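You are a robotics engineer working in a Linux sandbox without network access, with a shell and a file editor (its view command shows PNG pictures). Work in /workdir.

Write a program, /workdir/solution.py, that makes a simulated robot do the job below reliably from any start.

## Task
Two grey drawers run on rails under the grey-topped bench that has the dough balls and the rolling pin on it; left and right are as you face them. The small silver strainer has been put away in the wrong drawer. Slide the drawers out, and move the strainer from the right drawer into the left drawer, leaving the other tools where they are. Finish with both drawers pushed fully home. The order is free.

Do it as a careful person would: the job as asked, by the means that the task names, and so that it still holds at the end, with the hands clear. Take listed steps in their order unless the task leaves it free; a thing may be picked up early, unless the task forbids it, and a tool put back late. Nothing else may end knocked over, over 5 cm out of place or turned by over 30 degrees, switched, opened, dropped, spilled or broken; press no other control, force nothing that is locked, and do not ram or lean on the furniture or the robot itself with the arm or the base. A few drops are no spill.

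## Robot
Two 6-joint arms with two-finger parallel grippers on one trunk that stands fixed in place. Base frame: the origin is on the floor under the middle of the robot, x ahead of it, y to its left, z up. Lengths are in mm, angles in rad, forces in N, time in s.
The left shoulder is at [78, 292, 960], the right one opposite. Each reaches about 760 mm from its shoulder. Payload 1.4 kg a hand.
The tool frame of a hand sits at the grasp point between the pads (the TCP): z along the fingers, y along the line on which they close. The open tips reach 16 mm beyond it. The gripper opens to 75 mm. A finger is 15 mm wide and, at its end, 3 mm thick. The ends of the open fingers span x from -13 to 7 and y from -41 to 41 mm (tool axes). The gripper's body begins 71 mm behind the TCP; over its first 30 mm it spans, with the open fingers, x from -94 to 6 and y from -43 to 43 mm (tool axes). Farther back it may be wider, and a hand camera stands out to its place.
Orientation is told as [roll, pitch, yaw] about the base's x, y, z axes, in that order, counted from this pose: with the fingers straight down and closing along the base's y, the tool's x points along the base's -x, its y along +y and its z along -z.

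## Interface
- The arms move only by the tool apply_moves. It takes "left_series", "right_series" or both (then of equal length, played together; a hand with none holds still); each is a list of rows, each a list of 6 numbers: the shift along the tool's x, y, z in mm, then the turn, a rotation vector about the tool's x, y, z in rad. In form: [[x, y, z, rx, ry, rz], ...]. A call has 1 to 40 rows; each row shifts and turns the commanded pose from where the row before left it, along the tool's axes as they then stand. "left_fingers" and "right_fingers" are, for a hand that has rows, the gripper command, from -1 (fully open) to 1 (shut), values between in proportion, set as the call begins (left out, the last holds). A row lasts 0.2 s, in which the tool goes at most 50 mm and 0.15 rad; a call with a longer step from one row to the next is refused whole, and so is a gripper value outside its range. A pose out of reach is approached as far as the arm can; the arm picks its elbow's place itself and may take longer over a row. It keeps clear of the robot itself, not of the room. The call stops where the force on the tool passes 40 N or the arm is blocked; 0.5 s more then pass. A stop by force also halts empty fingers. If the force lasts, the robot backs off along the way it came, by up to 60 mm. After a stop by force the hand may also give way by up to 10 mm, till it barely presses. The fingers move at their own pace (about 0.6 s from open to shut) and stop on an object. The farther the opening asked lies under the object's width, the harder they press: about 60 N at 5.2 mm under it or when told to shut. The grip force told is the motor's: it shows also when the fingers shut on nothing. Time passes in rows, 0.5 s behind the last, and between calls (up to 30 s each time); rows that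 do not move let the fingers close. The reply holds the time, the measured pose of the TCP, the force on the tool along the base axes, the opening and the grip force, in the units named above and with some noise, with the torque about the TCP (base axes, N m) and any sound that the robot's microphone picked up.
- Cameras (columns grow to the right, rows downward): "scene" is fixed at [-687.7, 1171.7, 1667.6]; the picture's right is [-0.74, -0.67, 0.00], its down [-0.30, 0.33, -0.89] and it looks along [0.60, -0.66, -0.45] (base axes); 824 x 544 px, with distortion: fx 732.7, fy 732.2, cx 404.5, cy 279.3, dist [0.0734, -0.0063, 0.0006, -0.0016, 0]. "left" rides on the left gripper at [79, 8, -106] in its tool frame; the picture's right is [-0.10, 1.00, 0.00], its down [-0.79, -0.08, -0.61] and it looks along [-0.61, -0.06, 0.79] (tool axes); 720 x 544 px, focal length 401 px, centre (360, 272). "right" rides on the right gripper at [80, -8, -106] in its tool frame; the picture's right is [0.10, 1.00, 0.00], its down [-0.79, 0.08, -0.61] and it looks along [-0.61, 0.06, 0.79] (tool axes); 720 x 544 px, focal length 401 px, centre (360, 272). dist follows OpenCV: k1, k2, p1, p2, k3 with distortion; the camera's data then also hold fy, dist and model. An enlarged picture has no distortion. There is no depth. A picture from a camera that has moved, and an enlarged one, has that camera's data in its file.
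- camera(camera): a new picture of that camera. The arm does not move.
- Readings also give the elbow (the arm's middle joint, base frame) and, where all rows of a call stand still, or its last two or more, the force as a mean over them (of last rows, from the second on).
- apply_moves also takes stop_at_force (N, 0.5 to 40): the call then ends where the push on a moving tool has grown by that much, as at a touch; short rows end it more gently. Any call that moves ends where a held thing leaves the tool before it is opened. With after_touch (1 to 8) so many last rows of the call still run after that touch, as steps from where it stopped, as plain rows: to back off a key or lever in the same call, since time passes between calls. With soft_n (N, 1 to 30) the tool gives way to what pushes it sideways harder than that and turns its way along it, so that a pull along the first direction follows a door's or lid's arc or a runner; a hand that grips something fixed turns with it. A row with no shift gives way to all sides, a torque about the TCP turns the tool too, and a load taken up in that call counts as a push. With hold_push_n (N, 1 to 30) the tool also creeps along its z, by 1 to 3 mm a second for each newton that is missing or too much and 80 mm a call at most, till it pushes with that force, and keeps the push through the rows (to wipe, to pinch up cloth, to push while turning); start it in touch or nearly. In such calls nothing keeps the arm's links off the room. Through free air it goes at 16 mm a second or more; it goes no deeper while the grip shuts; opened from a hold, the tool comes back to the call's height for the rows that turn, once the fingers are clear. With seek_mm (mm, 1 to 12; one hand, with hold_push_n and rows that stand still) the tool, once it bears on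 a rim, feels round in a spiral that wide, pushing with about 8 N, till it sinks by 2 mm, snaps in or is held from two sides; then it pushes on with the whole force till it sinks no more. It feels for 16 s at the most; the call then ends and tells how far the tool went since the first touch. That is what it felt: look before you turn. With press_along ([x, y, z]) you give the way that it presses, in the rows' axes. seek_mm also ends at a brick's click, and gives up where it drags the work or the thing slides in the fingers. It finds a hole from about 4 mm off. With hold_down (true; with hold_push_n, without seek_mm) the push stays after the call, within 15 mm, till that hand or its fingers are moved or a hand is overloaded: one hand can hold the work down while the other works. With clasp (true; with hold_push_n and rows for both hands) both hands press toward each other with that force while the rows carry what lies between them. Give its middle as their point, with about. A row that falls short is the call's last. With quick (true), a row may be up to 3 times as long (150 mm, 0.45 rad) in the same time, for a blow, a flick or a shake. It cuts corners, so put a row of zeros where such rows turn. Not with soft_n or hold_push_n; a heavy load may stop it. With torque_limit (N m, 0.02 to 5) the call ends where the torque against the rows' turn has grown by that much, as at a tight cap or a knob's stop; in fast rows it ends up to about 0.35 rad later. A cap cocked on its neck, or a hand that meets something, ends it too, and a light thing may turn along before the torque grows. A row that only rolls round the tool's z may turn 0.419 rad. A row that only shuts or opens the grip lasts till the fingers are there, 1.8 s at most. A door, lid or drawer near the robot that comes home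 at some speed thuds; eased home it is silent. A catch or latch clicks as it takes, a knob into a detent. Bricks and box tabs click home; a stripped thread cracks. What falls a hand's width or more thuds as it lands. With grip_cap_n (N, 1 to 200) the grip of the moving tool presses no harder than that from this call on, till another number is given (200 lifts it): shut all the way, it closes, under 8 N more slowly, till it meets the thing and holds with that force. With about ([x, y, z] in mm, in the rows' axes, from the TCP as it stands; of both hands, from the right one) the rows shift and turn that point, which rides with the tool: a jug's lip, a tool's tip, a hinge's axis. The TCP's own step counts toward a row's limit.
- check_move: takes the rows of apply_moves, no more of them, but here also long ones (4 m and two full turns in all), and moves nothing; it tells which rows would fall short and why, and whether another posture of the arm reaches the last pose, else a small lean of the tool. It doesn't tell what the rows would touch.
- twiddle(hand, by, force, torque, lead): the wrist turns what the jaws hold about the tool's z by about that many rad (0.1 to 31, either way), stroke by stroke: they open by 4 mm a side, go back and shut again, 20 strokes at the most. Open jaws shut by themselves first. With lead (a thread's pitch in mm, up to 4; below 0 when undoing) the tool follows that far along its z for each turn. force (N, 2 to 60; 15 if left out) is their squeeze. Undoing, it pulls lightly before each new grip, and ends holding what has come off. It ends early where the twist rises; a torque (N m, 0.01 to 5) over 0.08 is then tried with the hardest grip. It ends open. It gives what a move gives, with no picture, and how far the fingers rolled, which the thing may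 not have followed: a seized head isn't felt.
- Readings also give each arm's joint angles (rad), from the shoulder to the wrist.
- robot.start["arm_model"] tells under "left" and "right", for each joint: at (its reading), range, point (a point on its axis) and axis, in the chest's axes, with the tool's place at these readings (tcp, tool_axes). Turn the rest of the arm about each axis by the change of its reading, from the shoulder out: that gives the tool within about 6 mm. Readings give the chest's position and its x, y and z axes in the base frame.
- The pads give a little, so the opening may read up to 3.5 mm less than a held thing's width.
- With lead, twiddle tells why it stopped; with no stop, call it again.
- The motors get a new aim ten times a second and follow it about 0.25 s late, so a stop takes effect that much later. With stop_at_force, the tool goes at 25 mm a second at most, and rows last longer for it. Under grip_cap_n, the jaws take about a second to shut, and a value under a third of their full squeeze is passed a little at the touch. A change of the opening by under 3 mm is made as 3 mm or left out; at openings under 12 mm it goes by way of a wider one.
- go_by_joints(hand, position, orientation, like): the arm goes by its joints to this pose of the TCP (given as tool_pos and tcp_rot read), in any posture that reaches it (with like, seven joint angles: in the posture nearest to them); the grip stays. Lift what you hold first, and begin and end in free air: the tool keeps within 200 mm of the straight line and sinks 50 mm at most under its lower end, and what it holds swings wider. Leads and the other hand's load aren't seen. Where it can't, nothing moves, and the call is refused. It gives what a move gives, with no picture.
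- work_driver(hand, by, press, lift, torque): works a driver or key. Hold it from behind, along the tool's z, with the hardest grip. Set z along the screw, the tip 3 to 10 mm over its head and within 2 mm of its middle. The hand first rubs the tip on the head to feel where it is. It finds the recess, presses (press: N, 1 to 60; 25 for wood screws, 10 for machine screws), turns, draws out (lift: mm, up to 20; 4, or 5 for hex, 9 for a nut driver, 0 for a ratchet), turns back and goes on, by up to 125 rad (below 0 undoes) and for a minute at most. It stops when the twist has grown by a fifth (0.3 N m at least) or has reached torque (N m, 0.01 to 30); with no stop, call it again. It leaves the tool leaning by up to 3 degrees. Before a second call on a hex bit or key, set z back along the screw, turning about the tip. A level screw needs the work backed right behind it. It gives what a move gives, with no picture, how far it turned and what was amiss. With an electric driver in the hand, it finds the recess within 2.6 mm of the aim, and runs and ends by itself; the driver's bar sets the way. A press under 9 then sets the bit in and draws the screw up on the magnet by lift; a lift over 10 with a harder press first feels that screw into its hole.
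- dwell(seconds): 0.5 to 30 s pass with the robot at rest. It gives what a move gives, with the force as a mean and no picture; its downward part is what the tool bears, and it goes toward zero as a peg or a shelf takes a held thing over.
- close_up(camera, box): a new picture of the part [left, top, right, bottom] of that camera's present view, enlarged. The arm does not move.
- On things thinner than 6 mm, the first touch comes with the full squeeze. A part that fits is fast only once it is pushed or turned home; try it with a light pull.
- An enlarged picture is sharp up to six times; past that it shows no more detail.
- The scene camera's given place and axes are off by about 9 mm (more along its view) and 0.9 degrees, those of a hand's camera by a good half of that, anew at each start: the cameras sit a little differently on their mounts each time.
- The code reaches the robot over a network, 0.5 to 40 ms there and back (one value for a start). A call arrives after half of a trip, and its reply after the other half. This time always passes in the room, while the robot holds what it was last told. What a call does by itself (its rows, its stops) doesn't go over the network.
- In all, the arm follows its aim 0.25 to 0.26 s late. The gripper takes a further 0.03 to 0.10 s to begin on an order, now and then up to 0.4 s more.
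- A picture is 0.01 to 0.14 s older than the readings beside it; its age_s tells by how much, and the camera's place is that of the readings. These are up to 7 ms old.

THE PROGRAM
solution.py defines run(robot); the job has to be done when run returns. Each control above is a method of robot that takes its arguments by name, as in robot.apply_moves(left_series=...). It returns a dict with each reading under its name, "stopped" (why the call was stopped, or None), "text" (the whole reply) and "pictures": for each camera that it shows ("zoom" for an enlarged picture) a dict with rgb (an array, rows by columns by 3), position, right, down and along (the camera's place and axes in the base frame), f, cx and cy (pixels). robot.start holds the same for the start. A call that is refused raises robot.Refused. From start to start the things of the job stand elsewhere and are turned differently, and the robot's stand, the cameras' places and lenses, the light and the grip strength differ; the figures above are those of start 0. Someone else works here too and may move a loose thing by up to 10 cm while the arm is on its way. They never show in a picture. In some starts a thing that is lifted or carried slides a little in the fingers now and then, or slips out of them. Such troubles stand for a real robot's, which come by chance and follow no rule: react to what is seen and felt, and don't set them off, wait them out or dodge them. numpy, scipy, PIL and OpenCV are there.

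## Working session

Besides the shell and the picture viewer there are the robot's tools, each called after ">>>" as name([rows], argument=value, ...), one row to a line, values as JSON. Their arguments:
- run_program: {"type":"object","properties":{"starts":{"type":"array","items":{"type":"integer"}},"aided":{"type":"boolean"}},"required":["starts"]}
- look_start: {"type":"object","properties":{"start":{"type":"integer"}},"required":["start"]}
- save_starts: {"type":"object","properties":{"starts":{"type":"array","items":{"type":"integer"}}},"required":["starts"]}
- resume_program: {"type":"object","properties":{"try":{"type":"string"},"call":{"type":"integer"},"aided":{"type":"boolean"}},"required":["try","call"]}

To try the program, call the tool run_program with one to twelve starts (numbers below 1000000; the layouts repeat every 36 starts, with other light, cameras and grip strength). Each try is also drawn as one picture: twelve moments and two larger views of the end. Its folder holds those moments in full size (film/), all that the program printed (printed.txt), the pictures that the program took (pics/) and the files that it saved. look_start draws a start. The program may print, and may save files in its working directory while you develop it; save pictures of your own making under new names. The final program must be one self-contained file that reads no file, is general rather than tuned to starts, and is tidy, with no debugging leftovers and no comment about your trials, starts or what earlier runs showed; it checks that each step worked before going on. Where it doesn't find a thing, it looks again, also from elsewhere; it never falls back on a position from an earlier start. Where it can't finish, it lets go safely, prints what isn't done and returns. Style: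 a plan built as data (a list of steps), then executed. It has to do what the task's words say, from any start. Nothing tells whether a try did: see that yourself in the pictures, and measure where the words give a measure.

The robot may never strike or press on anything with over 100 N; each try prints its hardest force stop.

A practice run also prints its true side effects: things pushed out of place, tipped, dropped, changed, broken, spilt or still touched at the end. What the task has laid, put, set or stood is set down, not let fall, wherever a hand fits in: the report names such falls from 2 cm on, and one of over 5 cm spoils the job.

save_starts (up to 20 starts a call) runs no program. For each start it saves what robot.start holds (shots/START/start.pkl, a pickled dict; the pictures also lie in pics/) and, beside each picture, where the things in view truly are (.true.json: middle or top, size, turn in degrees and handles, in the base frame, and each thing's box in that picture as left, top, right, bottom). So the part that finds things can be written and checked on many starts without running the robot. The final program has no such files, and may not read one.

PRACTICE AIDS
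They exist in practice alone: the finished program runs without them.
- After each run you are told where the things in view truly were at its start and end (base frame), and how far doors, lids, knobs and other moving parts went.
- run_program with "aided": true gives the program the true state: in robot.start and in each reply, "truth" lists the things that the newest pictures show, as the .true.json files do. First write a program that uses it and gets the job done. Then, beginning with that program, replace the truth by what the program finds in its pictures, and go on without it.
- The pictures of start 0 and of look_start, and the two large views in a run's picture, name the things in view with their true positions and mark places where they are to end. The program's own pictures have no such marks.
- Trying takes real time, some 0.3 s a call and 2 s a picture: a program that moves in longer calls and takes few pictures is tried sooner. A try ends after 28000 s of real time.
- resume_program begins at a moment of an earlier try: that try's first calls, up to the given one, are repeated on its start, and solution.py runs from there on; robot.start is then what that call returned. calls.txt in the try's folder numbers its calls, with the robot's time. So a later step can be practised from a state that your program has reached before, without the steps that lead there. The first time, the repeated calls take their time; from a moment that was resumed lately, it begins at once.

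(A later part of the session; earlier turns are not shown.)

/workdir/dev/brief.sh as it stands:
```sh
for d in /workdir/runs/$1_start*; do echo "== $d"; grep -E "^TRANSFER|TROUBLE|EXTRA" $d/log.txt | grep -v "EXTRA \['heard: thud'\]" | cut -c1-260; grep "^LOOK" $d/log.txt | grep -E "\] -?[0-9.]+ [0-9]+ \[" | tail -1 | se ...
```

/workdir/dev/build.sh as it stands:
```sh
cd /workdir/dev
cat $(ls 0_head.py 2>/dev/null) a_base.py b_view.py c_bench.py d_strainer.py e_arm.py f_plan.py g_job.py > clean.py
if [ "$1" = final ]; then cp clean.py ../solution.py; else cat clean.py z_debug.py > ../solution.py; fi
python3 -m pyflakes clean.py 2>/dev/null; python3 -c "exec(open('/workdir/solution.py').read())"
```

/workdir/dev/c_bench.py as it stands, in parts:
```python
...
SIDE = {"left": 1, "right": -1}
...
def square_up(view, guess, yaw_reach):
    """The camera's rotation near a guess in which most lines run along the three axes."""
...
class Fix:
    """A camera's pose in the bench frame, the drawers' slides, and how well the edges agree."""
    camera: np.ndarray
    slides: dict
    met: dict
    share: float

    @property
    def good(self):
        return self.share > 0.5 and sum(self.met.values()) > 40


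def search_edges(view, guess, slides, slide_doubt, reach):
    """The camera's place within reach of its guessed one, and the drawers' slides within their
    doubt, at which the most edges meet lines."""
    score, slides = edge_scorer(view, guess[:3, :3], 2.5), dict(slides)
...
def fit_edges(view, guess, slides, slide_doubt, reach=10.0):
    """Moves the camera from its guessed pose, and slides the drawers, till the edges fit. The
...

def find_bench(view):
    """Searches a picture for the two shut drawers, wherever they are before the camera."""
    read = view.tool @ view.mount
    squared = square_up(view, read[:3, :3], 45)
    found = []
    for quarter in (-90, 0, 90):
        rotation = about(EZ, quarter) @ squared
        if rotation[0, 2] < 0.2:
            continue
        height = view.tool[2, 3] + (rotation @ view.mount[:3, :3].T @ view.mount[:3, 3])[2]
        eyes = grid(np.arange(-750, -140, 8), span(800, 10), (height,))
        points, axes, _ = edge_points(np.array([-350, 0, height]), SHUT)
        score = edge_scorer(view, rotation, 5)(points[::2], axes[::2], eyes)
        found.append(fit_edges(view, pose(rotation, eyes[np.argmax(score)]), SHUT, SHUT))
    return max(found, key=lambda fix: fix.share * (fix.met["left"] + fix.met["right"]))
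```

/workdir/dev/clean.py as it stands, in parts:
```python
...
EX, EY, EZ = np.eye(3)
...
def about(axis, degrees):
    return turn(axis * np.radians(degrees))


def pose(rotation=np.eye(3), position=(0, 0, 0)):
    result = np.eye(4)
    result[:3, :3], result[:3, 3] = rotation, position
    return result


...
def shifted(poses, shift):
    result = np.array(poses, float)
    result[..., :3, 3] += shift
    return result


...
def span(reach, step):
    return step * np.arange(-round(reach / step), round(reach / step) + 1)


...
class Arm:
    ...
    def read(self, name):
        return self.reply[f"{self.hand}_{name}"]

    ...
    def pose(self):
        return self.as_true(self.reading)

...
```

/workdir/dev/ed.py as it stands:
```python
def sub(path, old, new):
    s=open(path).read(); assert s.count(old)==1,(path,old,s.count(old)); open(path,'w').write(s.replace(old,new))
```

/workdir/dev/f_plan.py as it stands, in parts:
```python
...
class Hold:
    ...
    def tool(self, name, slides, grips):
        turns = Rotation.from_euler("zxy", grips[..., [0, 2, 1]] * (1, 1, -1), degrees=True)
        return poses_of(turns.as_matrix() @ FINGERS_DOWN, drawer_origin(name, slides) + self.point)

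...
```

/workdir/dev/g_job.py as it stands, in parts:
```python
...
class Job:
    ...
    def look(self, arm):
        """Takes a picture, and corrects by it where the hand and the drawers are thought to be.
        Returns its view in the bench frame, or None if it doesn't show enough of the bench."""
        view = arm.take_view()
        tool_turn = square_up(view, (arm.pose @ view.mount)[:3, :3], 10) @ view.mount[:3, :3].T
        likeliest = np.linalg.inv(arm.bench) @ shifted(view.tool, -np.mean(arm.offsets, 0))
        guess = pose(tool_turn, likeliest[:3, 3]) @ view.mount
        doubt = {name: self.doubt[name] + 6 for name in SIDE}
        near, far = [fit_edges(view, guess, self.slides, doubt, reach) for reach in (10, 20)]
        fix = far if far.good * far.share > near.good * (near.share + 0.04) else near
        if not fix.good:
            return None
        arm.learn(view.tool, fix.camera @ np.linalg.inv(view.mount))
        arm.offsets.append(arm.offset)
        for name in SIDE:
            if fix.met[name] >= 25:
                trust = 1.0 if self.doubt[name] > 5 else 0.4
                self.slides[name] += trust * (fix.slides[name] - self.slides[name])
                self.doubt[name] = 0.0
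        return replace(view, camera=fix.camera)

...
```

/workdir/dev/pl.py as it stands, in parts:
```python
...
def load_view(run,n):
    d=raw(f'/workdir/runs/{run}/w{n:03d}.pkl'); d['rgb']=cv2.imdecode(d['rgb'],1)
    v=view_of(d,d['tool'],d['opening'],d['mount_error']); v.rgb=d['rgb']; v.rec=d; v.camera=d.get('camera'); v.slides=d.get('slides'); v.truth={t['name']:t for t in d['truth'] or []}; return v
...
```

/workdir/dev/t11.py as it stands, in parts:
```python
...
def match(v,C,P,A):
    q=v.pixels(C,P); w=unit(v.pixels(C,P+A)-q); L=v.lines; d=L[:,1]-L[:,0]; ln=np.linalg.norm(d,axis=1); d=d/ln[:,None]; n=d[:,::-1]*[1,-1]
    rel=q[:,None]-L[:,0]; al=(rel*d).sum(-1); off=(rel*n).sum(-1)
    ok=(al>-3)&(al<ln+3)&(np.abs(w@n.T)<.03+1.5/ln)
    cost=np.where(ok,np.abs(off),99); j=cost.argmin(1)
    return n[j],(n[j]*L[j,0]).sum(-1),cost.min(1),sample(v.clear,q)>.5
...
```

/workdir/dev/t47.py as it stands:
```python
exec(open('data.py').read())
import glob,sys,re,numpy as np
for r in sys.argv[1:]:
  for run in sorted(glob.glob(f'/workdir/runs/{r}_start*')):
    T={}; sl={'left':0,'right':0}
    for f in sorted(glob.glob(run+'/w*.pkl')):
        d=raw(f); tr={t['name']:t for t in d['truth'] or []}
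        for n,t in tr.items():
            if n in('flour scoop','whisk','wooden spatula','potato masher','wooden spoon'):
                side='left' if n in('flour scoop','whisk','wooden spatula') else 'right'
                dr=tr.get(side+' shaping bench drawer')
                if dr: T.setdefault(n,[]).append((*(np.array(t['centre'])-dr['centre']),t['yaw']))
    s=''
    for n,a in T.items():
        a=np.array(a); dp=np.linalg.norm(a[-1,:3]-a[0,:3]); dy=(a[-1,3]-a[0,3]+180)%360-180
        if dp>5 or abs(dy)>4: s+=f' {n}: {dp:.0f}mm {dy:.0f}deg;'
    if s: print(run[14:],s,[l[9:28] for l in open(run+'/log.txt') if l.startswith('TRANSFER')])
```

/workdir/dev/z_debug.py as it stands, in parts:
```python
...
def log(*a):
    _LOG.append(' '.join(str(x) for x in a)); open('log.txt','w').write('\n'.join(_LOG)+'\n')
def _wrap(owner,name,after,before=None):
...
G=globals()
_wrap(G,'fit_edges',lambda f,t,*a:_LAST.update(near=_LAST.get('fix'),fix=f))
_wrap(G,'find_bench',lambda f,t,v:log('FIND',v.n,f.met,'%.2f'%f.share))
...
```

```bash
cd /workdir/dev && PYTHONPATH=. python3 - <<'EOF'
from ed import sub
sub('g_job.py','''        tool_turn = square_up(view, (arm.pose @ view.mount)[:3, :3], 10) @ view.mount[:3, :3].T
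        likeliest = np.linalg.inv(arm.bench) @ shifted(view.tool, -np.mean(arm.offsets, 0))
        guess = pose(tool_turn, likeliest[:3, 3]) @ view.mount
        doubt = {name: self.doubt[name] + 6 for name in SIDE}
        near, far = [fit_edges(view, guess, self.slides, doubt, reach) for reach in (10, 20)]
        fix = far if far.good * far.share > near.good * (near.share + 0.04) else near
''','''        likeliest = np.linalg.inv(arm.bench) @ shifted(view.tool, -np.mean(arm.offsets, 0))
        doubt = {name: self.doubt[name] + 6 for name in SIDE}
        fix = best_fix(view, pose(arm.pose[:3, :3], likeliest[:3, 3]), self.slides, doubt)
''')
sub('c_bench.py','''def find_bench(view):''','''def best_fix(view, tool, slides, slide_doubt):
    """The fix that best suits a picture taken from about this pose of the tool. Where no drawer's
    front shows, the lines tell the pitch poorly, so other pitches are tried as well."""
    squared = square_up(view, (tool @ view.mount)[:3, :3], 10) @ view.mount[:3, :3].T

    def fit(pitch, reach):
        guess = pose(about(EY, pitch) @ squared, tool[:3, 3]) @ view.mount
        fix = fit_edges(view, guess, slides, slide_doubt, reach)
        return fix.good * fix.share - reach / 250 - abs(pitch) / 100, fix
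    fits = [fit(0, 10), fit(0, 20)]
    if not any(fix.shows_front for _, fix in fits):
        fits += [fit(pitch, 20) for pitch in span(6, 1.5) if pitch]
    return max(fits, key=lambda option: option[0])[1]


def find_bench(view):''')
sub('c_bench.py','''    @property
    def good(self):
        return self.share > 0.5 and sum(self.met.values()) > 40
''','''    @property
    def shows_front(self):
        return max(self.met[name] for name in SIDE) >= 15

    @property
    def good(self):
        return self.share > (0.5 if self.shows_front else 0.62) and sum(self.met.values()) > 40
''')
sub('z_debug.py','''_wrap(G,'fit_edges',lambda f,t,*a:_LAST.update(near=_LAST.get('fix'),fix=f))''','''_wrap(G,'best_fix',lambda f,t,*a:_LAST.update(near=f,fix=f))''')
EOF
sh build.sh; cat > t89.py <<'EOF'
exec(open('pl.py').read())
import glob,time
np.set_printoptions(suppress=True,precision=0,linewidth=200)
part=int(sys.argv[1]); k=0
for f in sorted(glob.glob('/workdir/runs/03[01]*/log.txt')+glob.glob('/workdir/runs/029*/log.txt')):
    run=f[14:-8]; offs={'left':[np.zeros(3)],'right':[np.zeros(3)]}
    for l in open(f):
        m=re.match(r'LOOK (\d+) (\w+) (\w+) \[(.*?)\] ([\d.]+) ([\d.]+) corr \[(.*?)\] \[(.*?)\] off \[(.*?)\]',l)
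        if not m: continue
        met=[int(x) for x in m[4].split(',')]; off=np.array(m[9].split(),float); mean=np.mean(offs[m[2]],0)
        if m[3]=='good': offs[m[2]].append(off)
        if max(met[:2])>=15: continue
        k+=1
        if k%2!=part or (run=='029_start1105' and int(m[1])>50): continue
        v=load_view(run,int(m[1])); r=v.rec
        lik=np.linalg.inv(r['bench'])@shifted(v.tool,-mean); t0=time.time()
        fx=best_fix(v,pose(r['guess'][:3,:3],lik[:3,3]),r['slides0'],{n:r['doubt0'][n]+6 for n in SIDE})
        T=fx.camera@np.linalg.inv(v.mount); o=v.tool[:3,3]-(r['bench']@T)[:3,3]
        ch=np.linalg.norm(o-off)
        print(run,m[1],m[3],max(m[5],m[6]),'->',fx.good,'%.2f'%fx.share,sum(fx.met.values()),'dev %.0f -> %.0f'%(np.linalg.norm(off-mean),np.linalg.norm(o-mean)),'ch %.0f'%ch,'z %.0f'%T[2,3],off,o,'%.1fs'%(time.time()-t0),flush=True)
EOF
export OMP_NUM_THREADS=1; (timeout 560 python3 t89.py 0 > o0.txt & timeout 560 python3 t89.py 1 > o1.txt; wait); cat o0.txt o1.txt | wc -l; cat o0.txt o1.txt | awk '$3=="BAD" || $6=="False" || $14>=2' | sort
```

```text
251
029_start1098 20 BAD 0.39 -> True 0.76 42 dev 5 -> 16 ch 19 z 850 [-4.  3.  7.] [ -8. -15.   1.] 3.8s
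029_start1104 29 good 0.84 -> True 0.82 106 dev 3 -> 4 ch 2 z 922 [ 2. -0. -2.] [ 1. -2. -1.] 3.9s
029_start1104 41 good 0.80 -> True 0.74 99 dev 2 -> 4 ch 3 z 924 [ 3. -0. -3.] [ 1. -2. -1.] 4.0s
029_start1111 19 BAD 0.47 -> False 0.47 23 dev 5 -> 12 ch 15 z 820 [-2.  1.  1.] [ 3.  6. 14.] 3.7s
029_start1111 20 good 0.61 -> True 0.75 81 dev 20 -> 5 ch 17 z 872 [14.  4. 15.] [-1.  1.  6.] 4.0s
029_start1111 33 BAD 0.46 -> False 0.39 15 dev 3 -> 12 ch 15 z 823 [ 1.  6. -0.] [ 4.  3. 14.] 3.8s
030_start1064 20 good 0.50 -> True 0.65 72 dev 13 -> 11 ch 5 z 820 [ 4. -7.  4.] [ 1. -8. -1.] 4.3s
030_start1085 22 BAD 0.85 -> False 0.58 21 dev 6 -> 5 ch 2 z 839 [-4.  4.  2.] [-4.  5.  3.] 3.8s
030_start1085 23 good 0.77 -> True 0.82 54 dev 13 -> 15 ch 9 z 867 [ -5. -12.   8.] [  3. -12.  11.] 4.2s
030_start1086 35 good 0.87 -> True 0.90 63 dev 3 -> 5 ch 5 z 836 [-2. -1.  1.] [ 3. -1.  3.] 4.1s
030_start1087 21 good 0.75 -> True 0.79 117 dev 3 -> 2 ch 2 z 942 [ 4.  2. -4.] [ 6.  1. -5.] 4.1s
030_start110 24 good 0.70 -> True 0.79 68 dev 14 -> 13 ch 13 z 836 [ 8. -1. 10.] [ 3. -8.  1.] 4.2s
030_start1105 22 good 0.75 -> True 0.82 124 dev 7 -> 13 ch 6 z 831 [ 2. -3.  6.] [ 4. -7. 10.] 4.0s
031_start1076 19 good 0.63 -> True 0.63 59 dev 13 -> 16 ch 5 z 841 [ 7. -7.  7.] [13. -6.  6.] 4.7s
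031_start1076 44 good 0.62 -> True 0.71 75 dev 18 -> 13 ch 11 z 833 [  1. -10.  16.] [ -7. -10.   8.] 4.5s
031_start1088 20 good 0.54 -> True 0.75 92 dev 24 -> 19 ch 30 z 834 [ 8.  8. 22.] [ -6. -15.  10.] 4.4s
031_start1088 32 BAD 0.46 -> True 0.76 47 dev 3 -> 10 ch 9 z 829 [-1.  6. -2.] [ 2. -3. -2.] 4.0s
031_start1090 25 good 0.82 -> True 0.89 139 dev 2 -> 7 ch 6 z 931 [-2. -0.  1.] [-7. -2. -2.] 4.4s
031_start1096 23 good 0.91 -> True 0.95 60 dev 2 -> 5 ch 6 z 837 [-1.  3. -3.] [5. 1. 0.] 4.4s
031_start1103 21 good 0.81 -> True 0.89 131 dev 3 -> 6 ch 6 z 962 [-2.  2.  2.] [4. 4. 3.] 3.8s
031_start1103 24 good 0.69 -> True 0.72 96 dev 14 -> 10 ch 9 z 840 [ -6. -12.   8.] [ 2. -7.  9.] 3.7s
031_start1106 21 good 0.85 -> True 0.92 124 dev 1 -> 7 ch 8 z 962 [-1.  2. -1.] [ 6.  2. -2.] 3.9s
031_start1106 23 BAD 0.65 -> False 0.60 34 dev 2 -> 4 ch 3 z 855 [-1. -1. -1.] [-1.  2. -2.] 4.5s
031_start1106 25 BAD 0.68 -> False 0.68 38 dev 4 -> 2 ch 4 z 853 [-0.  3. -2.] [-1. -1. -1.] 4.2s
031_start1114 19 good 0.89 -> True 0.91 67 dev 2 -> 3 ch 2 z 844 [-0.  4.  3.] [-1.  2.  4.] 3.7s
```

```bash
cd /workdir/dev && PYTHONPATH=. python3 - <<'EOF'
from ed import sub
sub('c_bench.py','''    if not any(fix.shows_front for _, fix in fits):''','''    if not any(fix.shows_front or fix.share > 0.74 for _, fix in fits):''')
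sub('c_bench.py','''front shows, the lines tell the pitch poorly, so other pitches are tried as well."""''','''front shows, the lines tell the pitch poorly, so a poor fit has other pitches tried."""''')
EOF
sh build.sh; cd ..; awk '/^TRANSFER/{f++} f==4' runs/031_start1076/log.txt | cut -c1-200 | grep -E "LOOK|PEEK|SIGHT|TROUBLE|TRANSFER" | head -20;  awk '/^TRANSFER/{f++} f<=3&&f>0' runs/031_start1076/log.txt | cut -c1-200 | grep -E "PEEK|SIGHT|TROUBLE|TRANSFER|op 17|op 16" | awk '!/op 1[67]/ || ++n%12==1' | head -40
```

```text
TRANSFER 5.18 left width 14 [-57.8   0.9   6.7] z [ 2.6 -1.3 -9.6] out [-25.   0.  70.] to [-206.5   68.   730. ] -90 in [ 0.  0. 55.] 8.2s
LOOK 55 left good [36, 57, 41] 0.74 0.75 corr [-4.1  2.4 -0.4] [ 1.1  2.  -0.8] off [ 1.8 -6.2 -1.7] slides [306.  305.9] [305.7, 305.7] [541.0, -87.0, 720.0] -8.0 3 [694.0, 745.0]
LOOK 56 left good [0, 0, 91] 0.69 0.66 corr [  1.9   2.2 -10.2] [ 2.8 -3.8  1.3] off [-0.2 -8.4  8.4] slides [306.  305.9] [305.7, 305.7] [541.0, -87.0, 720.0] -8.0 3 [694.0, 745.0]
PEEK 57 [ -3.9 -12.3  -0.8] [0.  0.1 1.2] 0.17 0.19 [305.7, 305.7] [614.0, -148.0, 720.0] -14.0 3 [694.0, 745.0]
TROUBLE in sight_strainer the strainer is no longer where it was seen
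LOOK 58 left good [68, 12, 118] 0.90 0.90 corr [-1.2 -8.1  8.5] [-0.9  2.4 -1.7] off [ 1.  -0.4 -0.1] slides [306.7 305.9] [305.7, 305.7] [614.0, -148.0, 720.0] -14.0 3 [694.0, 745.0]
LOOK 59 left good [98, 19, 93] 0.84 0.83 corr [-0.   0.6  1.7] [-0.2  0.4 -0.2] off [ 1.1 -1.  -1.8] slides [306.9 305.9] [305.7, 305.7] [614.0, -148.0, 720.0] -14.0 3 [694.0, 745.0]
LOOK 60 left good [6, 0, 110] 0.85 0.85 corr [1.9 1.5 0.1] [0.3 0.4 0.2] off [-0.8 -2.5 -1.9] slides [306.9 305.9] [305.7, 305.7] [614.0, -148.0, 720.0] -14.0 3 [694.0, 745.0]
LOOK 61 left good [102, 0, 108] 0.88 0.88 corr [ 1.2  1.7 -0.8] [ 0.3 -0.4 -0.2] off [-2.  -4.2 -1.2] slides [306.9 305.9] [305.7, 305.7] [614.0, -148.0, 720.0] -14.0 3 [694.0, 745.0]
LOOK 62 right good [19, 66, 124] 0.83 0.83 corr [ 2.8 -1.1 -2.1] [ 0.  -0.5  0.1] off [-1.7 -0.5  1. ] slides [306.9 305.9] [305.7, 305.7] [614.0, -148.0, 720.0] -14.0 3 [694.0, 745.0]
LOOK 63 right good [0, 96, 88] 0.82 0.80 corr [-1.3 -1.   0.6] [ 0.1 -0.5 -0.1] off [-0.4  0.5  0.5] slides [306.9 306.2] [305.7, 305.7] [614.0, -148.0, 720.0] -14.0 3 [694.0, 745.0]
LOOK 64 right good [0, 0, 149] 0.86 0.86 corr [ 0.7  3.7 -0.2] [-0.7  0.7 -0. ] off [-1.1 -3.2  0.6] slides [306.9 306.2] [305.7, 305.7] [614.0, -148.0, 720.0] -14.0 3 [694.0, 745.0]
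LOOK 65 right good [31, 111, 90] 0.90 0.90 corr [-1.8 -1.9  1.5] [0.  0.1 0.1] off [ 0.7 -1.3 -0.9] slides [307.2 306.5] [305.7, 305.7] [614.0, -148.0, 720.0] -14.0 3 [694.0, 745.0]
TRANSFER 3.11 right width 14 [-77.5   0.    6.1] z [ 5.   0.  -8.7] out [-75.   0.  55.] to [   2.4 -148.   730. ] -10 in [-75.   0.  70.] 18.9s
PEEK 21 [0.6 2.  3.5] [ 0.6 -0.3  0.5] 0.63 0.74 [305.7, 305.7] [617.0, -123.0, 720.0] 7.0 3 [694.0, 745.0]
  SIGHT True [-0.7 -1.5 -3. ]
PEEK 22 [-0.7 -2.   1.6] [-0.1 -0.1  0.3] 0.58 0.75 [305.7, 305.7] [617.0, -123.0, 720.0] 7.0 3 [694.0, 745.0]
  SIGHT True [ 0.6  2.4 -1.5]
  r 193.5 4 [ -37.5 -127.8  710.7] lag [1.3 1.3 5.3] [ 0.2 -0.3 -0. ] F [-1.4 -0.5  3.2] op 17.3 34.6
  r 205.4 2 [-109.4 -125.7  774.5] lag [-0.1 -1.9 -6.3] [-0.4  0.1 -0. ] F [ 4.6  1.3 -2.3] op 17.3 34.9
  r 216.1 3 [-141.2 -139.8  826.7] lag [0.9 1.5 5.5] [ 0.4 -0.4  0.5] F [0.6 0.1 1.4] op 17.3 34.2
  r 227.6 2 [ -67.1 -140.2  748.4] lag [-0.1  4.4  5.5] [ 0.4 -0.1 -0. ] F [-1.8  0.1  1. ] op 17.2 34.4
TRANSFER 3.00 right width 14 [-59.    0.    6.3] z [ 4.2  0.  -9.1] out [-75.   0.  55.] to [ -5.6 -92.  730. ] 0 in [-50.   0.  70.] 18.9s
PEEK 33 [-1.8 -2.1 -1.9] [-0.2 -1.8 -2.8] 0.57 0.71 [305.7, 305.7] [580.0, -143.0, 720.0] -6.0 3 [694.0, 745.0]
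  SIGHT True [ 1.2 -0.7  3.7]
PEEK 34 [ 0.7  2.5 -0.3] [ 0.2  1.5 -1.1] 0.51 0.71 [305.7, 305.7] [580.0, -143.0, 720.0] -6.0 3 [694.0, 745.0]
  SIGHT True [-0.6 -3.6 -1.2]
  r 356.1 2 [ -85.1 -139.8  764.7] lag [-0.7 -2.  -7.3] [-0.3  0.5 -0.2] F [ 5.8  2.1 -2. ] op 16.7 34.5
  r 367.7 2 [-129.4  -84.9  845.6] lag [-3.2 -1.3 -7.1] [-0.   1.5 -0.4] F [ 1.2  0.1 -2.1] op 16.7 34.0
  r 379.7 2 [-79.4 -85.4 747.6] lag [0.3 1.4 6.6] [-0.  -0.3 -0.2] F [-0.2  0.9  0.2] op 16.7 34.4
TRANSFER 2.61 left width 14 [-59.    0.9   6.3] z [ 4.2 -1.3 -9. ] out [-75.   0.  70.] to [ -5.3 228.  730. ] 0 in [-50.   0.  70.] 8.3s
PEEK 45 [-2.2 -1.8  0.1] [-1.  -2.7 -2. ] 0.61 0.75 [305.7, 305.7] [559.0, -91.0, 720.0] -1.0 3 [694.0, 745.0]
  SIGHT True [ 1.6 -0.1  2.7]
PEEK 46 [-3.7  5.2 -2.8] [-0.4 -2.7 -2. ] 0.62 0.73 [305.7, 305.7] [559.0, -91.0, 720.0] -1.0 3 [694.0, 745.0]
  SIGHT True [ 3.2 -7.2  5.5]
TROUBLE in run_rows the left arm was stopped: stopped in row 3 (left hand): the held thing left the tool; the commanded pose is now the measured one
TROUBLE in command the left arm was stopped: stopped in row 3 (left hand): the held thing left the tool; the commanded pose is now the measured one
TROUBLE in follow the left arm was stopped: stopped in row 3 (left hand): the held thing left the tool; the commanded pose is now the measured one
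```

>>> run_program(starts=[1088,1111,1098,1200,1201,1202,1203,1204,1205,1206,1207,1208], aided=true)

```text
start 1088: the program ran to its end; ended at 435 s after 465 calls; force stops 0; side effects: none; picture: runs/032_start1088/film.png
truly, at the start (base frame, mm): right shaping bench drawer middle [790.0, -130.0, 723.0], slid to 0.0 (shut 0.0, open 320.0); left shaping bench drawer middle [790.0, 230.0, 723.0], slid to 0.0 (shut 0.0, open 320.0)
truly, at the end (base frame, mm): right shaping bench drawer middle [790.0, -130.0, 723.0], slid to 0.0 (shut 0.0, open 320.0); left shaping bench drawer middle [790.0, 230.0, 723.0], slid to 0.0 (shut 0.0, open 320.0); tea strainer middle [876.0, 275.0, 720.0], turned 6.0 degrees
truly, parts that move: right shaping bench drawer slides from 0 (shut) to 320 (open) mm: 0 at the start, 0 to 316.5 on the way, 0 at the end; left shaping bench drawer slides from 0 (shut) to 320 (open) mm: 0 at the start, 0 to 312.4 on the way, 0 at the end
All steps are done.

start 1111: the program ran to its end; ended at 764 s after 814 calls; force stops 0; side effects: none; picture: runs/032_start1111/film.png
truly, at the start (base frame, mm): right shaping bench drawer middle [790.0, -180.0, 723.0], slid to 0.0 (shut 0.0, open 320.0); left shaping bench drawer middle [790.0, 180.0, 723.0], slid to 0.0 (shut 0.0, open 320.0)
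truly, at the end (base frame, mm): right shaping bench drawer middle [790.0, -180.0, 723.0], slid to 0.0 (shut 0.0, open 320.0); left shaping bench drawer middle [790.0, 180.0, 723.0], slid to 0.0 (shut 0.0, open 320.0); tea strainer middle [860.0, 229.0, 720.0], turned 170.0 degrees
truly, parts that move: right shaping bench drawer slides from 0 (shut) to 320 (open) mm: 0 at the start, 0 to 311.6 on the way, 0 at the end; left shaping bench drawer slides from 0 (shut) to 320 (open) mm: 0 at the start, 0 to 304.6 on the way, 0 at the end
All steps are done.

start 1098: the program ran to its end; ended at 472 s after 480 calls; force stops 0; side effects: none; picture: runs/032_start1098/film.png
truly, at the start (base frame, mm): right shaping bench drawer middle [840.0, -230.0, 723.0], slid to 0.0 (shut 0.0, open 320.0); left shaping bench drawer middle [840.0, 130.0, 723.0], slid to 0.0 (shut 0.0, open 320.0); tea strainer middle [887.0, -225.0, 720.0], turned 5.0 degrees; rolling pin middle [790.0, 280.0, 908.0], turned -90.0 degrees
truly, at the end (base frame, mm): right shaping bench drawer middle [840.0, -230.0, 723.0], slid to 0.0 (shut 0.0, open 320.0); left shaping bench drawer middle [840.0, 130.0, 723.0], slid to 0.0 (shut 0.0, open 320.0)
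truly, parts that move: right shaping bench drawer slides from 0 (shut) to 320 (open) mm: 0 at the start, 0 to 314 on the way, 0 at the end; left shaping bench drawer slides from 0 (shut) to 320 (open) mm: 0 at the start, 0 to 316.9 on the way, 0 at the end
All steps are done.

start 1200: the program ran to its end; ended at 498 s after 548 calls; force stops 0; side effects: none; picture: runs/032_start1200/film.png
truly, at the start (base frame, mm): right shaping bench drawer middle [690.0, -80.0, 723.0], slid to 0.0 (shut 0.0, open 320.0); left shaping bench drawer middle [690.0, 280.0, 723.0], slid to 0.0 (shut 0.0, open 320.0); rolling pin middle [640.0, 430.0, 908.0], turned -90.0 degrees; flour bowl middle [700.0, -180.0, 915.0], turned -180.0 degrees; dough ball middle [720.0, 100.0, 899.0]; dough in a tub middle [750.0, -450.0, 907.0], turned 180.0 degrees; dough tub middle [750.0, -450.0, 944.0], turned -90.0 degrees; pastry brush middle [770.0, 500.0, 886.0], turned -100.0 degrees; wooden spatula middle [772.0, 380.0, 702.0], turned -178.0 degrees; flour scoop middle [772.0, 180.0, 717.0], turned 179.0 degrees; whisk middle [772.0, 280.0, 723.0], turned 179.0 degrees; dough ball middle [830.0, 200.0, 899.0]
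truly, at the end (base frame, mm): right shaping bench drawer middle [690.0, -80.0, 723.0], slid to 0.0 (shut 0.0, open 320.0); left shaping bench drawer middle [690.0, 280.0, 723.0], slid to 0.0 (shut 0.0, open 320.0); tea strainer middle [758.0, 328.0, 720.0], turned 0.0 degrees; rolling pin middle [640.0, 430.0, 908.0], turned -90.0 degrees
truly, parts that move: right shaping bench drawer slides from 0 (shut) to 320 (open) mm: 0 at the start, 0 to 303.6 on the way, 0 at the end; left shaping bench drawer slides from 0 (shut) to 320 (open) mm: 0 at the start, 0 to 308.2 on the way, 0 at the end
All steps are done.

start 1201: the program ran to its end; ended at 481 s after 514 calls; force stops 0; side effects: none; picture: runs/032_start1201/film.png
truly, at the start (base frame, mm): right shaping bench drawer middle [740.0, -180.0, 723.0], slid to 0.0 (shut 0.0, open 320.0); left shaping bench drawer middle [740.0, 180.0, 723.0], slid to 0.0 (shut 0.0, open 320.0); tea strainer middle [843.0, -180.0, 720.0], turned -178.0 degrees; rolling pin middle [690.0, 330.0, 908.0], turned -90.0 degrees; flour bowl middle [750.0, -280.0, 915.0], turned -180.0 degrees; pastry brush middle [820.0, 400.0, 886.0], turned -100.0 degrees
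truly, at the end (base frame, mm): right shaping bench drawer middle [740.0, -180.0, 723.0], slid to 0.0 (shut 0.0, open 320.0); left shaping bench drawer middle [740.0, 180.0, 723.0], slid to 0.0 (shut 0.0, open 320.0); rolling pin middle [690.0, 330.0, 908.0], turned -90.0 degrees
truly, parts that move: right shaping bench drawer slides from 0 (shut) to 320 (open) mm: 0 at the start, 0 to 315.3 on the way, 0 at the end; left shaping bench drawer slides from 0 (shut) to 320 (open) mm: 0 at the start, 0 to 311.1 on the way, 0 at the end
All steps are done.

start 1202: the program ran to its end; ended at 489 s after 527 calls; force stops 0; side effects: none; picture: runs/032_start1202/film.png
truly, at the start (base frame, mm): right shaping bench drawer middle [690.0, -130.0, 723.0], slid to 0.0 (shut 0.0, open 320.0); left shaping bench drawer middle [690.0, 230.0, 723.0], slid to 0.0 (shut 0.0, open 320.0); tea strainer middle [745.0, -130.0, 720.0], turned -178.0 degrees; rolling pin middle [640.0, 380.0, 908.0], turned -90.0 degrees; flour bowl middle [700.0, -230.0, 915.0], turned -180.0 degrees; pastry brush middle [770.0, 450.0, 886.0], turned -100.0 degrees; dough in a tub middle [750.0, -500.0, 907.0], turned 180.0 degrees; dough tub middle [750.0, -500.0, 944.0], turned -90.0 degrees; dough ball middle [720.0, 50.0, 899.0]; wooden spatula middle [772.0, 330.0, 702.0], turned -178.0 degrees; dough tub lid middle [750.0, -500.0, 1003.0], turned -90.0 degrees; whisk middle [772.0, 230.0, 723.0], turned 179.0 degrees
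truly, at the end (base frame, mm): right shaping bench drawer middle [690.0, -130.0, 723.0], slid to 0.0 (shut 0.0, open 320.0); left shaping bench drawer middle [690.0, 230.0, 723.0], slid to 0.0 (shut 0.0, open 320.0); rolling pin middle [640.0, 380.0, 908.0], turned -90.0 degrees
truly, parts that move: right shaping bench drawer slides from 0 (shut) to 320 (open) mm: 0 at the start, 0 to 306.3 on the way, 0 at the end; left shaping bench drawer slides from 0 (shut) to 320 (open) mm: 0 at the start, 0 to 305.8 on the way, 0 at the end
All steps are done.

start 1203: the program ran to its end; ended at 668 s after 584 calls; force stops 0; side effects: none; picture: runs/032_start1203/film.png
truly, at the start (base frame, mm): right shaping bench drawer middle [790.0, -80.0, 723.0], slid to 0.0 (shut 0.0, open 320.0); left shaping bench drawer middle [790.0, 280.0, 723.0], slid to 0.0 (shut 0.0, open 320.0); left shaping bench drawer inside top [872.0, 280.0, 696.0], turned -90.0 degrees; rolling pin middle [740.0, 430.0, 908.0], turned -90.0 degrees; flour bowl middle [800.0, -180.0, 915.0], turned -180.0 degrees
truly, at the end (base frame, mm): right shaping bench drawer middle [790.0, -80.0, 723.0], slid to 0.0 (shut 0.0, open 320.0); left shaping bench drawer middle [790.0, 280.0, 723.0], slid to 0.0 (shut 0.0, open 320.0)
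truly, parts that move: right shaping bench drawer slides from 0 (shut) to 320 (open) mm: 0 at the start, 0 to 310.2 on the way, 0 at the end; left shaping bench drawer slides from 0 (shut) to 320 (open) mm: 0 at the start, 0 to 320 on the way, 0 at the end
Trying to move the strainer into the left drawer: the hand has too little room to take the strainer
All steps are done.

start 1204: the program ran to its end; ended at 514 s after 557 calls; force stops 0; side effects: none; picture: runs/032_start1204/film.png
truly, at the start (base frame, mm): right shaping bench drawer middle [690.0, -130.0, 723.0], slid to 0.0 (shut 0.0, open 320.0); left shaping bench drawer middle [690.0, 230.0, 723.0], slid to 0.0 (shut 0.0, open 320.0); rolling pin middle [640.0, 380.0, 908.0], turned -90.0 degrees; flour bowl middle [700.0, -230.0, 915.0], turned -180.0 degrees; pastry brush middle [770.0, 450.0, 886.0], turned -100.0 degrees; dough in a tub middle [750.0, -500.0, 907.0], turned 180.0 degrees; dough ball middle [720.0, 50.0, 899.0]; dough tub middle [750.0, -500.0, 944.0], turned -90.0 degrees; dough tub lid middle [750.0, -500.0, 1003.0], turned -90.0 degrees; potato masher middle [772.0, -186.0, 726.0], turned -178.0 degrees; whisk middle [772.0, 230.0, 723.0], turned 179.0 degrees
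truly, at the end (base frame, mm): right shaping bench drawer middle [690.0, -130.0, 723.0], slid to 0.0 (shut 0.0, open 320.0); left shaping bench drawer middle [690.0, 230.0, 723.0], slid to 0.0 (shut 0.0, open 320.0); rolling pin middle [640.0, 380.0, 908.0], turned -90.0 degrees
truly, parts that move: right shaping bench drawer slides from 0 (shut) to 320 (open) mm: 0 at the start, 0 to 318.1 on the way, 0 at the end; left shaping bench drawer slides from 0 (shut) to 320 (open) mm: 0 at the start, 0 to 318.6 on the way, 0 at the end
All steps are done.

start 1205: the program ran to its end; ended at 479 s after 521 calls; force stops 0; side effects: none; picture: runs/032_start1205/film.png
truly, at the start (base frame, mm): right shaping bench drawer middle [740.0, -180.0, 723.0], slid to 0.0 (shut 0.0, open 320.0); left shaping bench drawer middle [740.0, 180.0, 723.0], slid to 0.0 (shut 0.0, open 320.0); tea strainer middle [800.0, -180.0, 720.0], turned -178.0 degrees; rolling pin middle [690.0, 330.0, 908.0], turned -90.0 degrees; flour bowl middle [750.0, -280.0, 915.0], turned -180.0 degrees; pastry brush middle [820.0, 400.0, 886.0], turned -100.0 degrees
truly, at the end (base frame, mm): right shaping bench drawer middle [740.0, -180.0, 723.0], slid to 0.0 (shut 0.0, open 320.0); left shaping bench drawer middle [740.0, 180.0, 723.0], slid to 0.0 (shut 0.0, open 320.0); rolling pin middle [690.0, 330.0, 908.0], turned -90.0 degrees
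truly, parts that move: right shaping bench drawer slides from 0 (shut) to 320 (open) mm: 0 at the start, 0 to 316.4 on the way, 0 at the end; left shaping bench drawer slides from 0 (shut) to 320 (open) mm: 0 at the start, 0 to 306.8 on the way, 0 at the end
All steps are done.

start 1206: the program ran to its end; ended at 448 s after 480 calls; force stops 0; side effects: none; picture: runs/032_start1206/film.png
truly, at the start (base frame, mm): right shaping bench drawer middle [840.0, -230.0, 723.0], slid to 0.0 (shut 0.0, open 320.0); left shaping bench drawer middle [840.0, 130.0, 723.0], slid to 0.0 (shut 0.0, open 320.0); rolling pin middle [790.0, 280.0, 908.0], turned -90.0 degrees
truly, at the end (base frame, mm): right shaping bench drawer middle [840.0, -230.0, 723.0], slid to 0.0 (shut 0.0, open 320.0); left shaping bench drawer middle [840.0, 130.0, 723.0], slid to 0.0 (shut 0.0, open 320.0)
truly, parts that move: right shaping bench drawer slides from 0 (shut) to 320 (open) mm: 0 at the start, 0 to 312.4 on the way, 0 at the end; left shaping bench drawer slides from 0 (shut) to 320 (open) mm: 0 at the start, 0 to 317.4 on the way, 0 at the end
All steps are done.

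start 1207: the program ran to its end; ended at 643 s after 713 calls; force stops 0; side effects: none; picture: runs/032_start1207/film.png
truly, at the start (base frame, mm): right shaping bench drawer middle [790.0, -180.0, 723.0], slid to 0.0 (shut 0.0, open 320.0); left shaping bench drawer middle [790.0, 180.0, 723.0], slid to 0.0 (shut 0.0, open 320.0); tea strainer middle [844.0, -180.0, 720.0], turned -178.0 degrees; rolling pin middle [740.0, 330.0, 908.0], turned -90.0 degrees; flour bowl middle [800.0, -280.0, 915.0], turned -180.0 degrees
truly, at the end (base frame, mm): right shaping bench drawer middle [790.0, -180.0, 723.0], slid to 0.1 (shut 0.0, open 320.0); left shaping bench drawer middle [790.0, 180.0, 723.0], slid to 0.0 (shut 0.0, open 320.0); tea strainer middle [863.0, 237.0, 720.0], turned 180.0 degrees
truly, parts that move: right shaping bench drawer slides from 0 (shut) to 320 (open) mm: 0 at the start, 0 to 320 on the way, 0.1 at the end; left shaping bench drawer slides from 0 (shut) to 320 (open) mm: 0 at the start, 0 to 318.4 on the way, 0 at the end
All steps are done.

start 1208: the program ran to its end; ended at 459 s after 482 calls; force stops 0; side effects: none; picture: runs/032_start1208/film.png
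truly, at the start (base frame, mm): right shaping bench drawer middle [840.0, -230.0, 723.0], slid to 0.0 (shut 0.0, open 320.0); left shaping bench drawer middle [840.0, 130.0, 723.0], slid to 0.0 (shut 0.0, open 320.0)
truly, at the end (base frame, mm): right shaping bench drawer middle [840.0, -230.0, 723.0], slid to 0.0 (shut 0.0, open 320.0); left shaping bench drawer middle [840.0, 130.0, 723.0], slid to 0.0 (shut 0.0, open 320.0); tea strainer middle [821.0, 189.0, 720.0], turned 10.0 degrees
truly, parts that move: right shaping bench drawer slides from 0 (shut) to 320 (open) mm: 0 at the start, 0 to 317.3 on the way, 0 at the end; left shaping bench drawer slides from 0 (shut) to 320 (open) mm: 0 at the start, 0 to 316.5 on the way, 0 at the end
All steps are done.
```

```bash
cd /workdir; sh dev/brief.sh 032 | cut -c1-200; cd dev; OMP_NUM_THREADS=1 timeout 300 python3 t47.py 030 031 032 2>&1 | tail -40
```

```text
== /workdir/runs/032_start1088
TRANSFER 1.82 left width 14 [-59.5   0.8   6. ] z [ 5.  -1.2 -8.6] out [-75.   0.  70.] to [ -5.6 236.  730. ] 10 in [-50.   0.  70.] 9.8s
 [-0.6  0.2] [0.0, 0.0] [876.0, 275.0, 720.0] 6.0 3 [694.0, 745.0]
== /workdir/runs/032_start1098
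TRANSFER 4.30 right width 4 [-21.8 -24.8   3.9] z [ 1.5 -1.2 -9.8] out [-25.   0.  70.] to [-201.2  116.   730. ] 177 in [ 0.  0. 70.] 20.5s
 [  0.9 314.8] [0.0, 314.0] [844.0, 64.0, 730.0] 163.0 13 [685.0, 774.0]
== /workdir/runs/032_start1111
TRANSFER 2.91 right width 14 [-59.    0.    6.3] z [ 4.2  0.  -9.1] out [-75.   0.  55.] to [ -45. -188.  730.] -30 in [ 0.  0. 70.] 21.7s
TRANSFER 3.54 right width 14 [-56.6   0.    7. ] z [  0.9   0.  -10. ] out [ 0.  0. 70.] to [-204. -140.  730.] 100 in [ 0.  0. 70.] 20.5s
TRANSFER 2.08 left width 14 [-50.6  -0.    4.5] z [-7.7  0.  -6.4] out [ 0.  0. 70.] to [-101.5  236.   730. ] 170 in [-25.   0.  70.] 9.2s
 [  0.8 314.1] [0.0, 311.6] [860.0, 229.0, 720.0] 170.0 3 [694.0, 745.0]
== /workdir/runs/032_start1200
TRANSFER 1.61 left width 14 [-57.8   0.    6.8] z [ 2.6  0.  -9.7] out [-50.   0.  55.] to [-24.5 228.  730. ] 0 in [-25.   0.  70.] 10.7s
 [ 1.9 -0. ] [0.0, 0.0] [758.0, 328.0, 720.0] 0.0 3 [694.0, 745.0]
== /workdir/runs/032_start1201
TRANSFER 3.04 right width 4 [ 23.1 -23.7   3.2] z [-4.6 -3.9 -8. ] out [-25.   0.  70.] to [-180.1  244.   731.9] 170 in [ 0.  0. 70.] 24.3s
 [  0.4 172.2] [0.0, 170.0] [757.0, 247.0, 721.0] 173.0 14 [689.0, 753.0]
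== /workdir/runs/032_start1202
  r 72.2 6 [-270.2 -181.7  788.4] lag [58.   0.1  4.8] [ -1.1 -11.4  -0.3] F [14.4 -4.2  0. ] op 20.0 55.4 EXTRA ["right hand out of reach, approached as far as the arm can: row 6 (row 6: the arm woul
  r 73.1 2 [-270.3 -181.7  788.4] lag [63.8 -0.   4.8] [ -1.1 -11.4  -0.3] F [16.1 -4.4 -0.4] op 20.0 54.7 EXTRA ["right hand out of reach, approached as far as the arm can: row 2 (row 2: the arm woul
  l 134.4 6 [-268.8  174.7  789.4] lag [45.1 -7.1  7.4] [-0.8 -7.7  0.2] F [15.7  6.  -0.7] op 20.2 55.1 EXTRA ["left hand out of reach, approached as far as the arm can: row 5 (row 5: the arm would m
TRANSFER 2.02 left width 4 [ 13.1 -31.2   3.6] z [-4.5  0.4 -8.9] out [ 0.  0. 70.] to [-174.9  252.   730. ] 170 in [ 0.  0. 70.] 26.1s
 [ -1.1 156.1] [0.0, 156.0] [697.0, 291.0, 721.0] 168.0 17 [688.0, 755.0]
== /workdir/runs/032_start1203
TRANSFER 3.81 left width 4 [ 14.3 -30.5   2.5] z [-7.7 -1.4 -6.3] out [-50.   0.  55.] to [-187.9  252.   730. ] 170 in [ 0.  0. 70.] 19.8s
TRANSFER 87.11 left width 14 [-82.   -0.  -21.9] z [5.  0.  8.7] out [-100.    0.   35.] to [-155.2 -164.   703.1] -110 in [ 0.  0. 70.] 19.3s
 [ -1.2 311.4] [0.0, 310.2] [814.0, 358.0, 725.0] -173.0 21 [687.0, 762.0]
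== /workdir/runs/032_start1204
  r 71.9 6 [-274.5 -185.9  790.6] lag [44.3 -4.1  6.9] [-1.7 -8.1  0.7] F [14.8 -3.8 -0.4] op 19.2 53.4 EXTRA ["right hand out of reach, approached as far as the arm can: row 6 (row 6: the arm would m
TRANSFER 1.89 left width 14 [-55.4   0.    7. ] z [ -0.9   0.  -10. ] out [ 0.  0. 70.] to [-100.  236.  730.] 0 in [ 0.  0. 70.] 12.3s
 [ -0.9 316.4] [0.0, 318.1] [693.0, 286.0, 720.0] 0.0 3 [694.0, 745.0]
== /workdir/runs/032_start1205
TRANSFER 2.36 left width 14 [-50.3  -1.1   3.9] z [-8.2  1.6 -5.5] out [ 0.  0. 70.] to [-201.2  284.   730. ] 80 in [ 0.  0. 70.] 22.8s
 [  0.3 320.2] [0.0, 316.4] [673.0, 248.0, 723.0] 79.0 8 [692.0, 754.0]
== /workdir/runs/032_start1206
TRANSFER 4.12 right width 4 [-21.8 -24.8   3.9] z [ 1.5 -1.2 -9.8] out [-25.   0.  70.] to [-202.3  116.   730. ] 177 in [ 0.  0. 70.] 20.6s
 [ -1.3 314.7] [0.0, 312.4] [844.0, 68.0, 729.0] 166.0 13 [684.0, 774.0]
== /workdir/runs/032_start1207
TRANSFER 3.25 right width 14 [-51.1  -0.    4.9] z [-7.1  0.  -7.1] out [ 0.  0. 70.] to [-173.6 -140.   730. ] 130 in [ 0.  0. 70.] 20.4s
TRANSFER 2.54 left width 14 [-50.3   0.6   4. ] z [-8.2 -0.8 -5.7] out [ 0.  0. 70.] to [-116.3  236.   730. ] 180 in [ 0.  0. 70.] 21.3s
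 [  1.1 323.4] [0.0, 320.0] [863.0, 237.0, 720.0] 180.0 3 [694.0, 745.0]
== /workdir/runs/032_start1208
TRANSFER 4.83 right width 14 [-77.    0.    6.3] z [ 4.2  0.  -9.1] out [-75.   0.  70.] to [-121.8  236.   731.9] 0 in [ 0.  0. 70.] 19.5s
 [ -0.2 241.1] [0.0, 240.9] [821.0, 189.0, 720.0] 10.0 3 [694.0, 745.0]
030_start1100  potato masher: 14mm 0deg; ['4.81 right width 14', '4.61 right width 4 ']
031_start1091  whisk: 5mm -2deg; ['5.08 right width 4 ']
```

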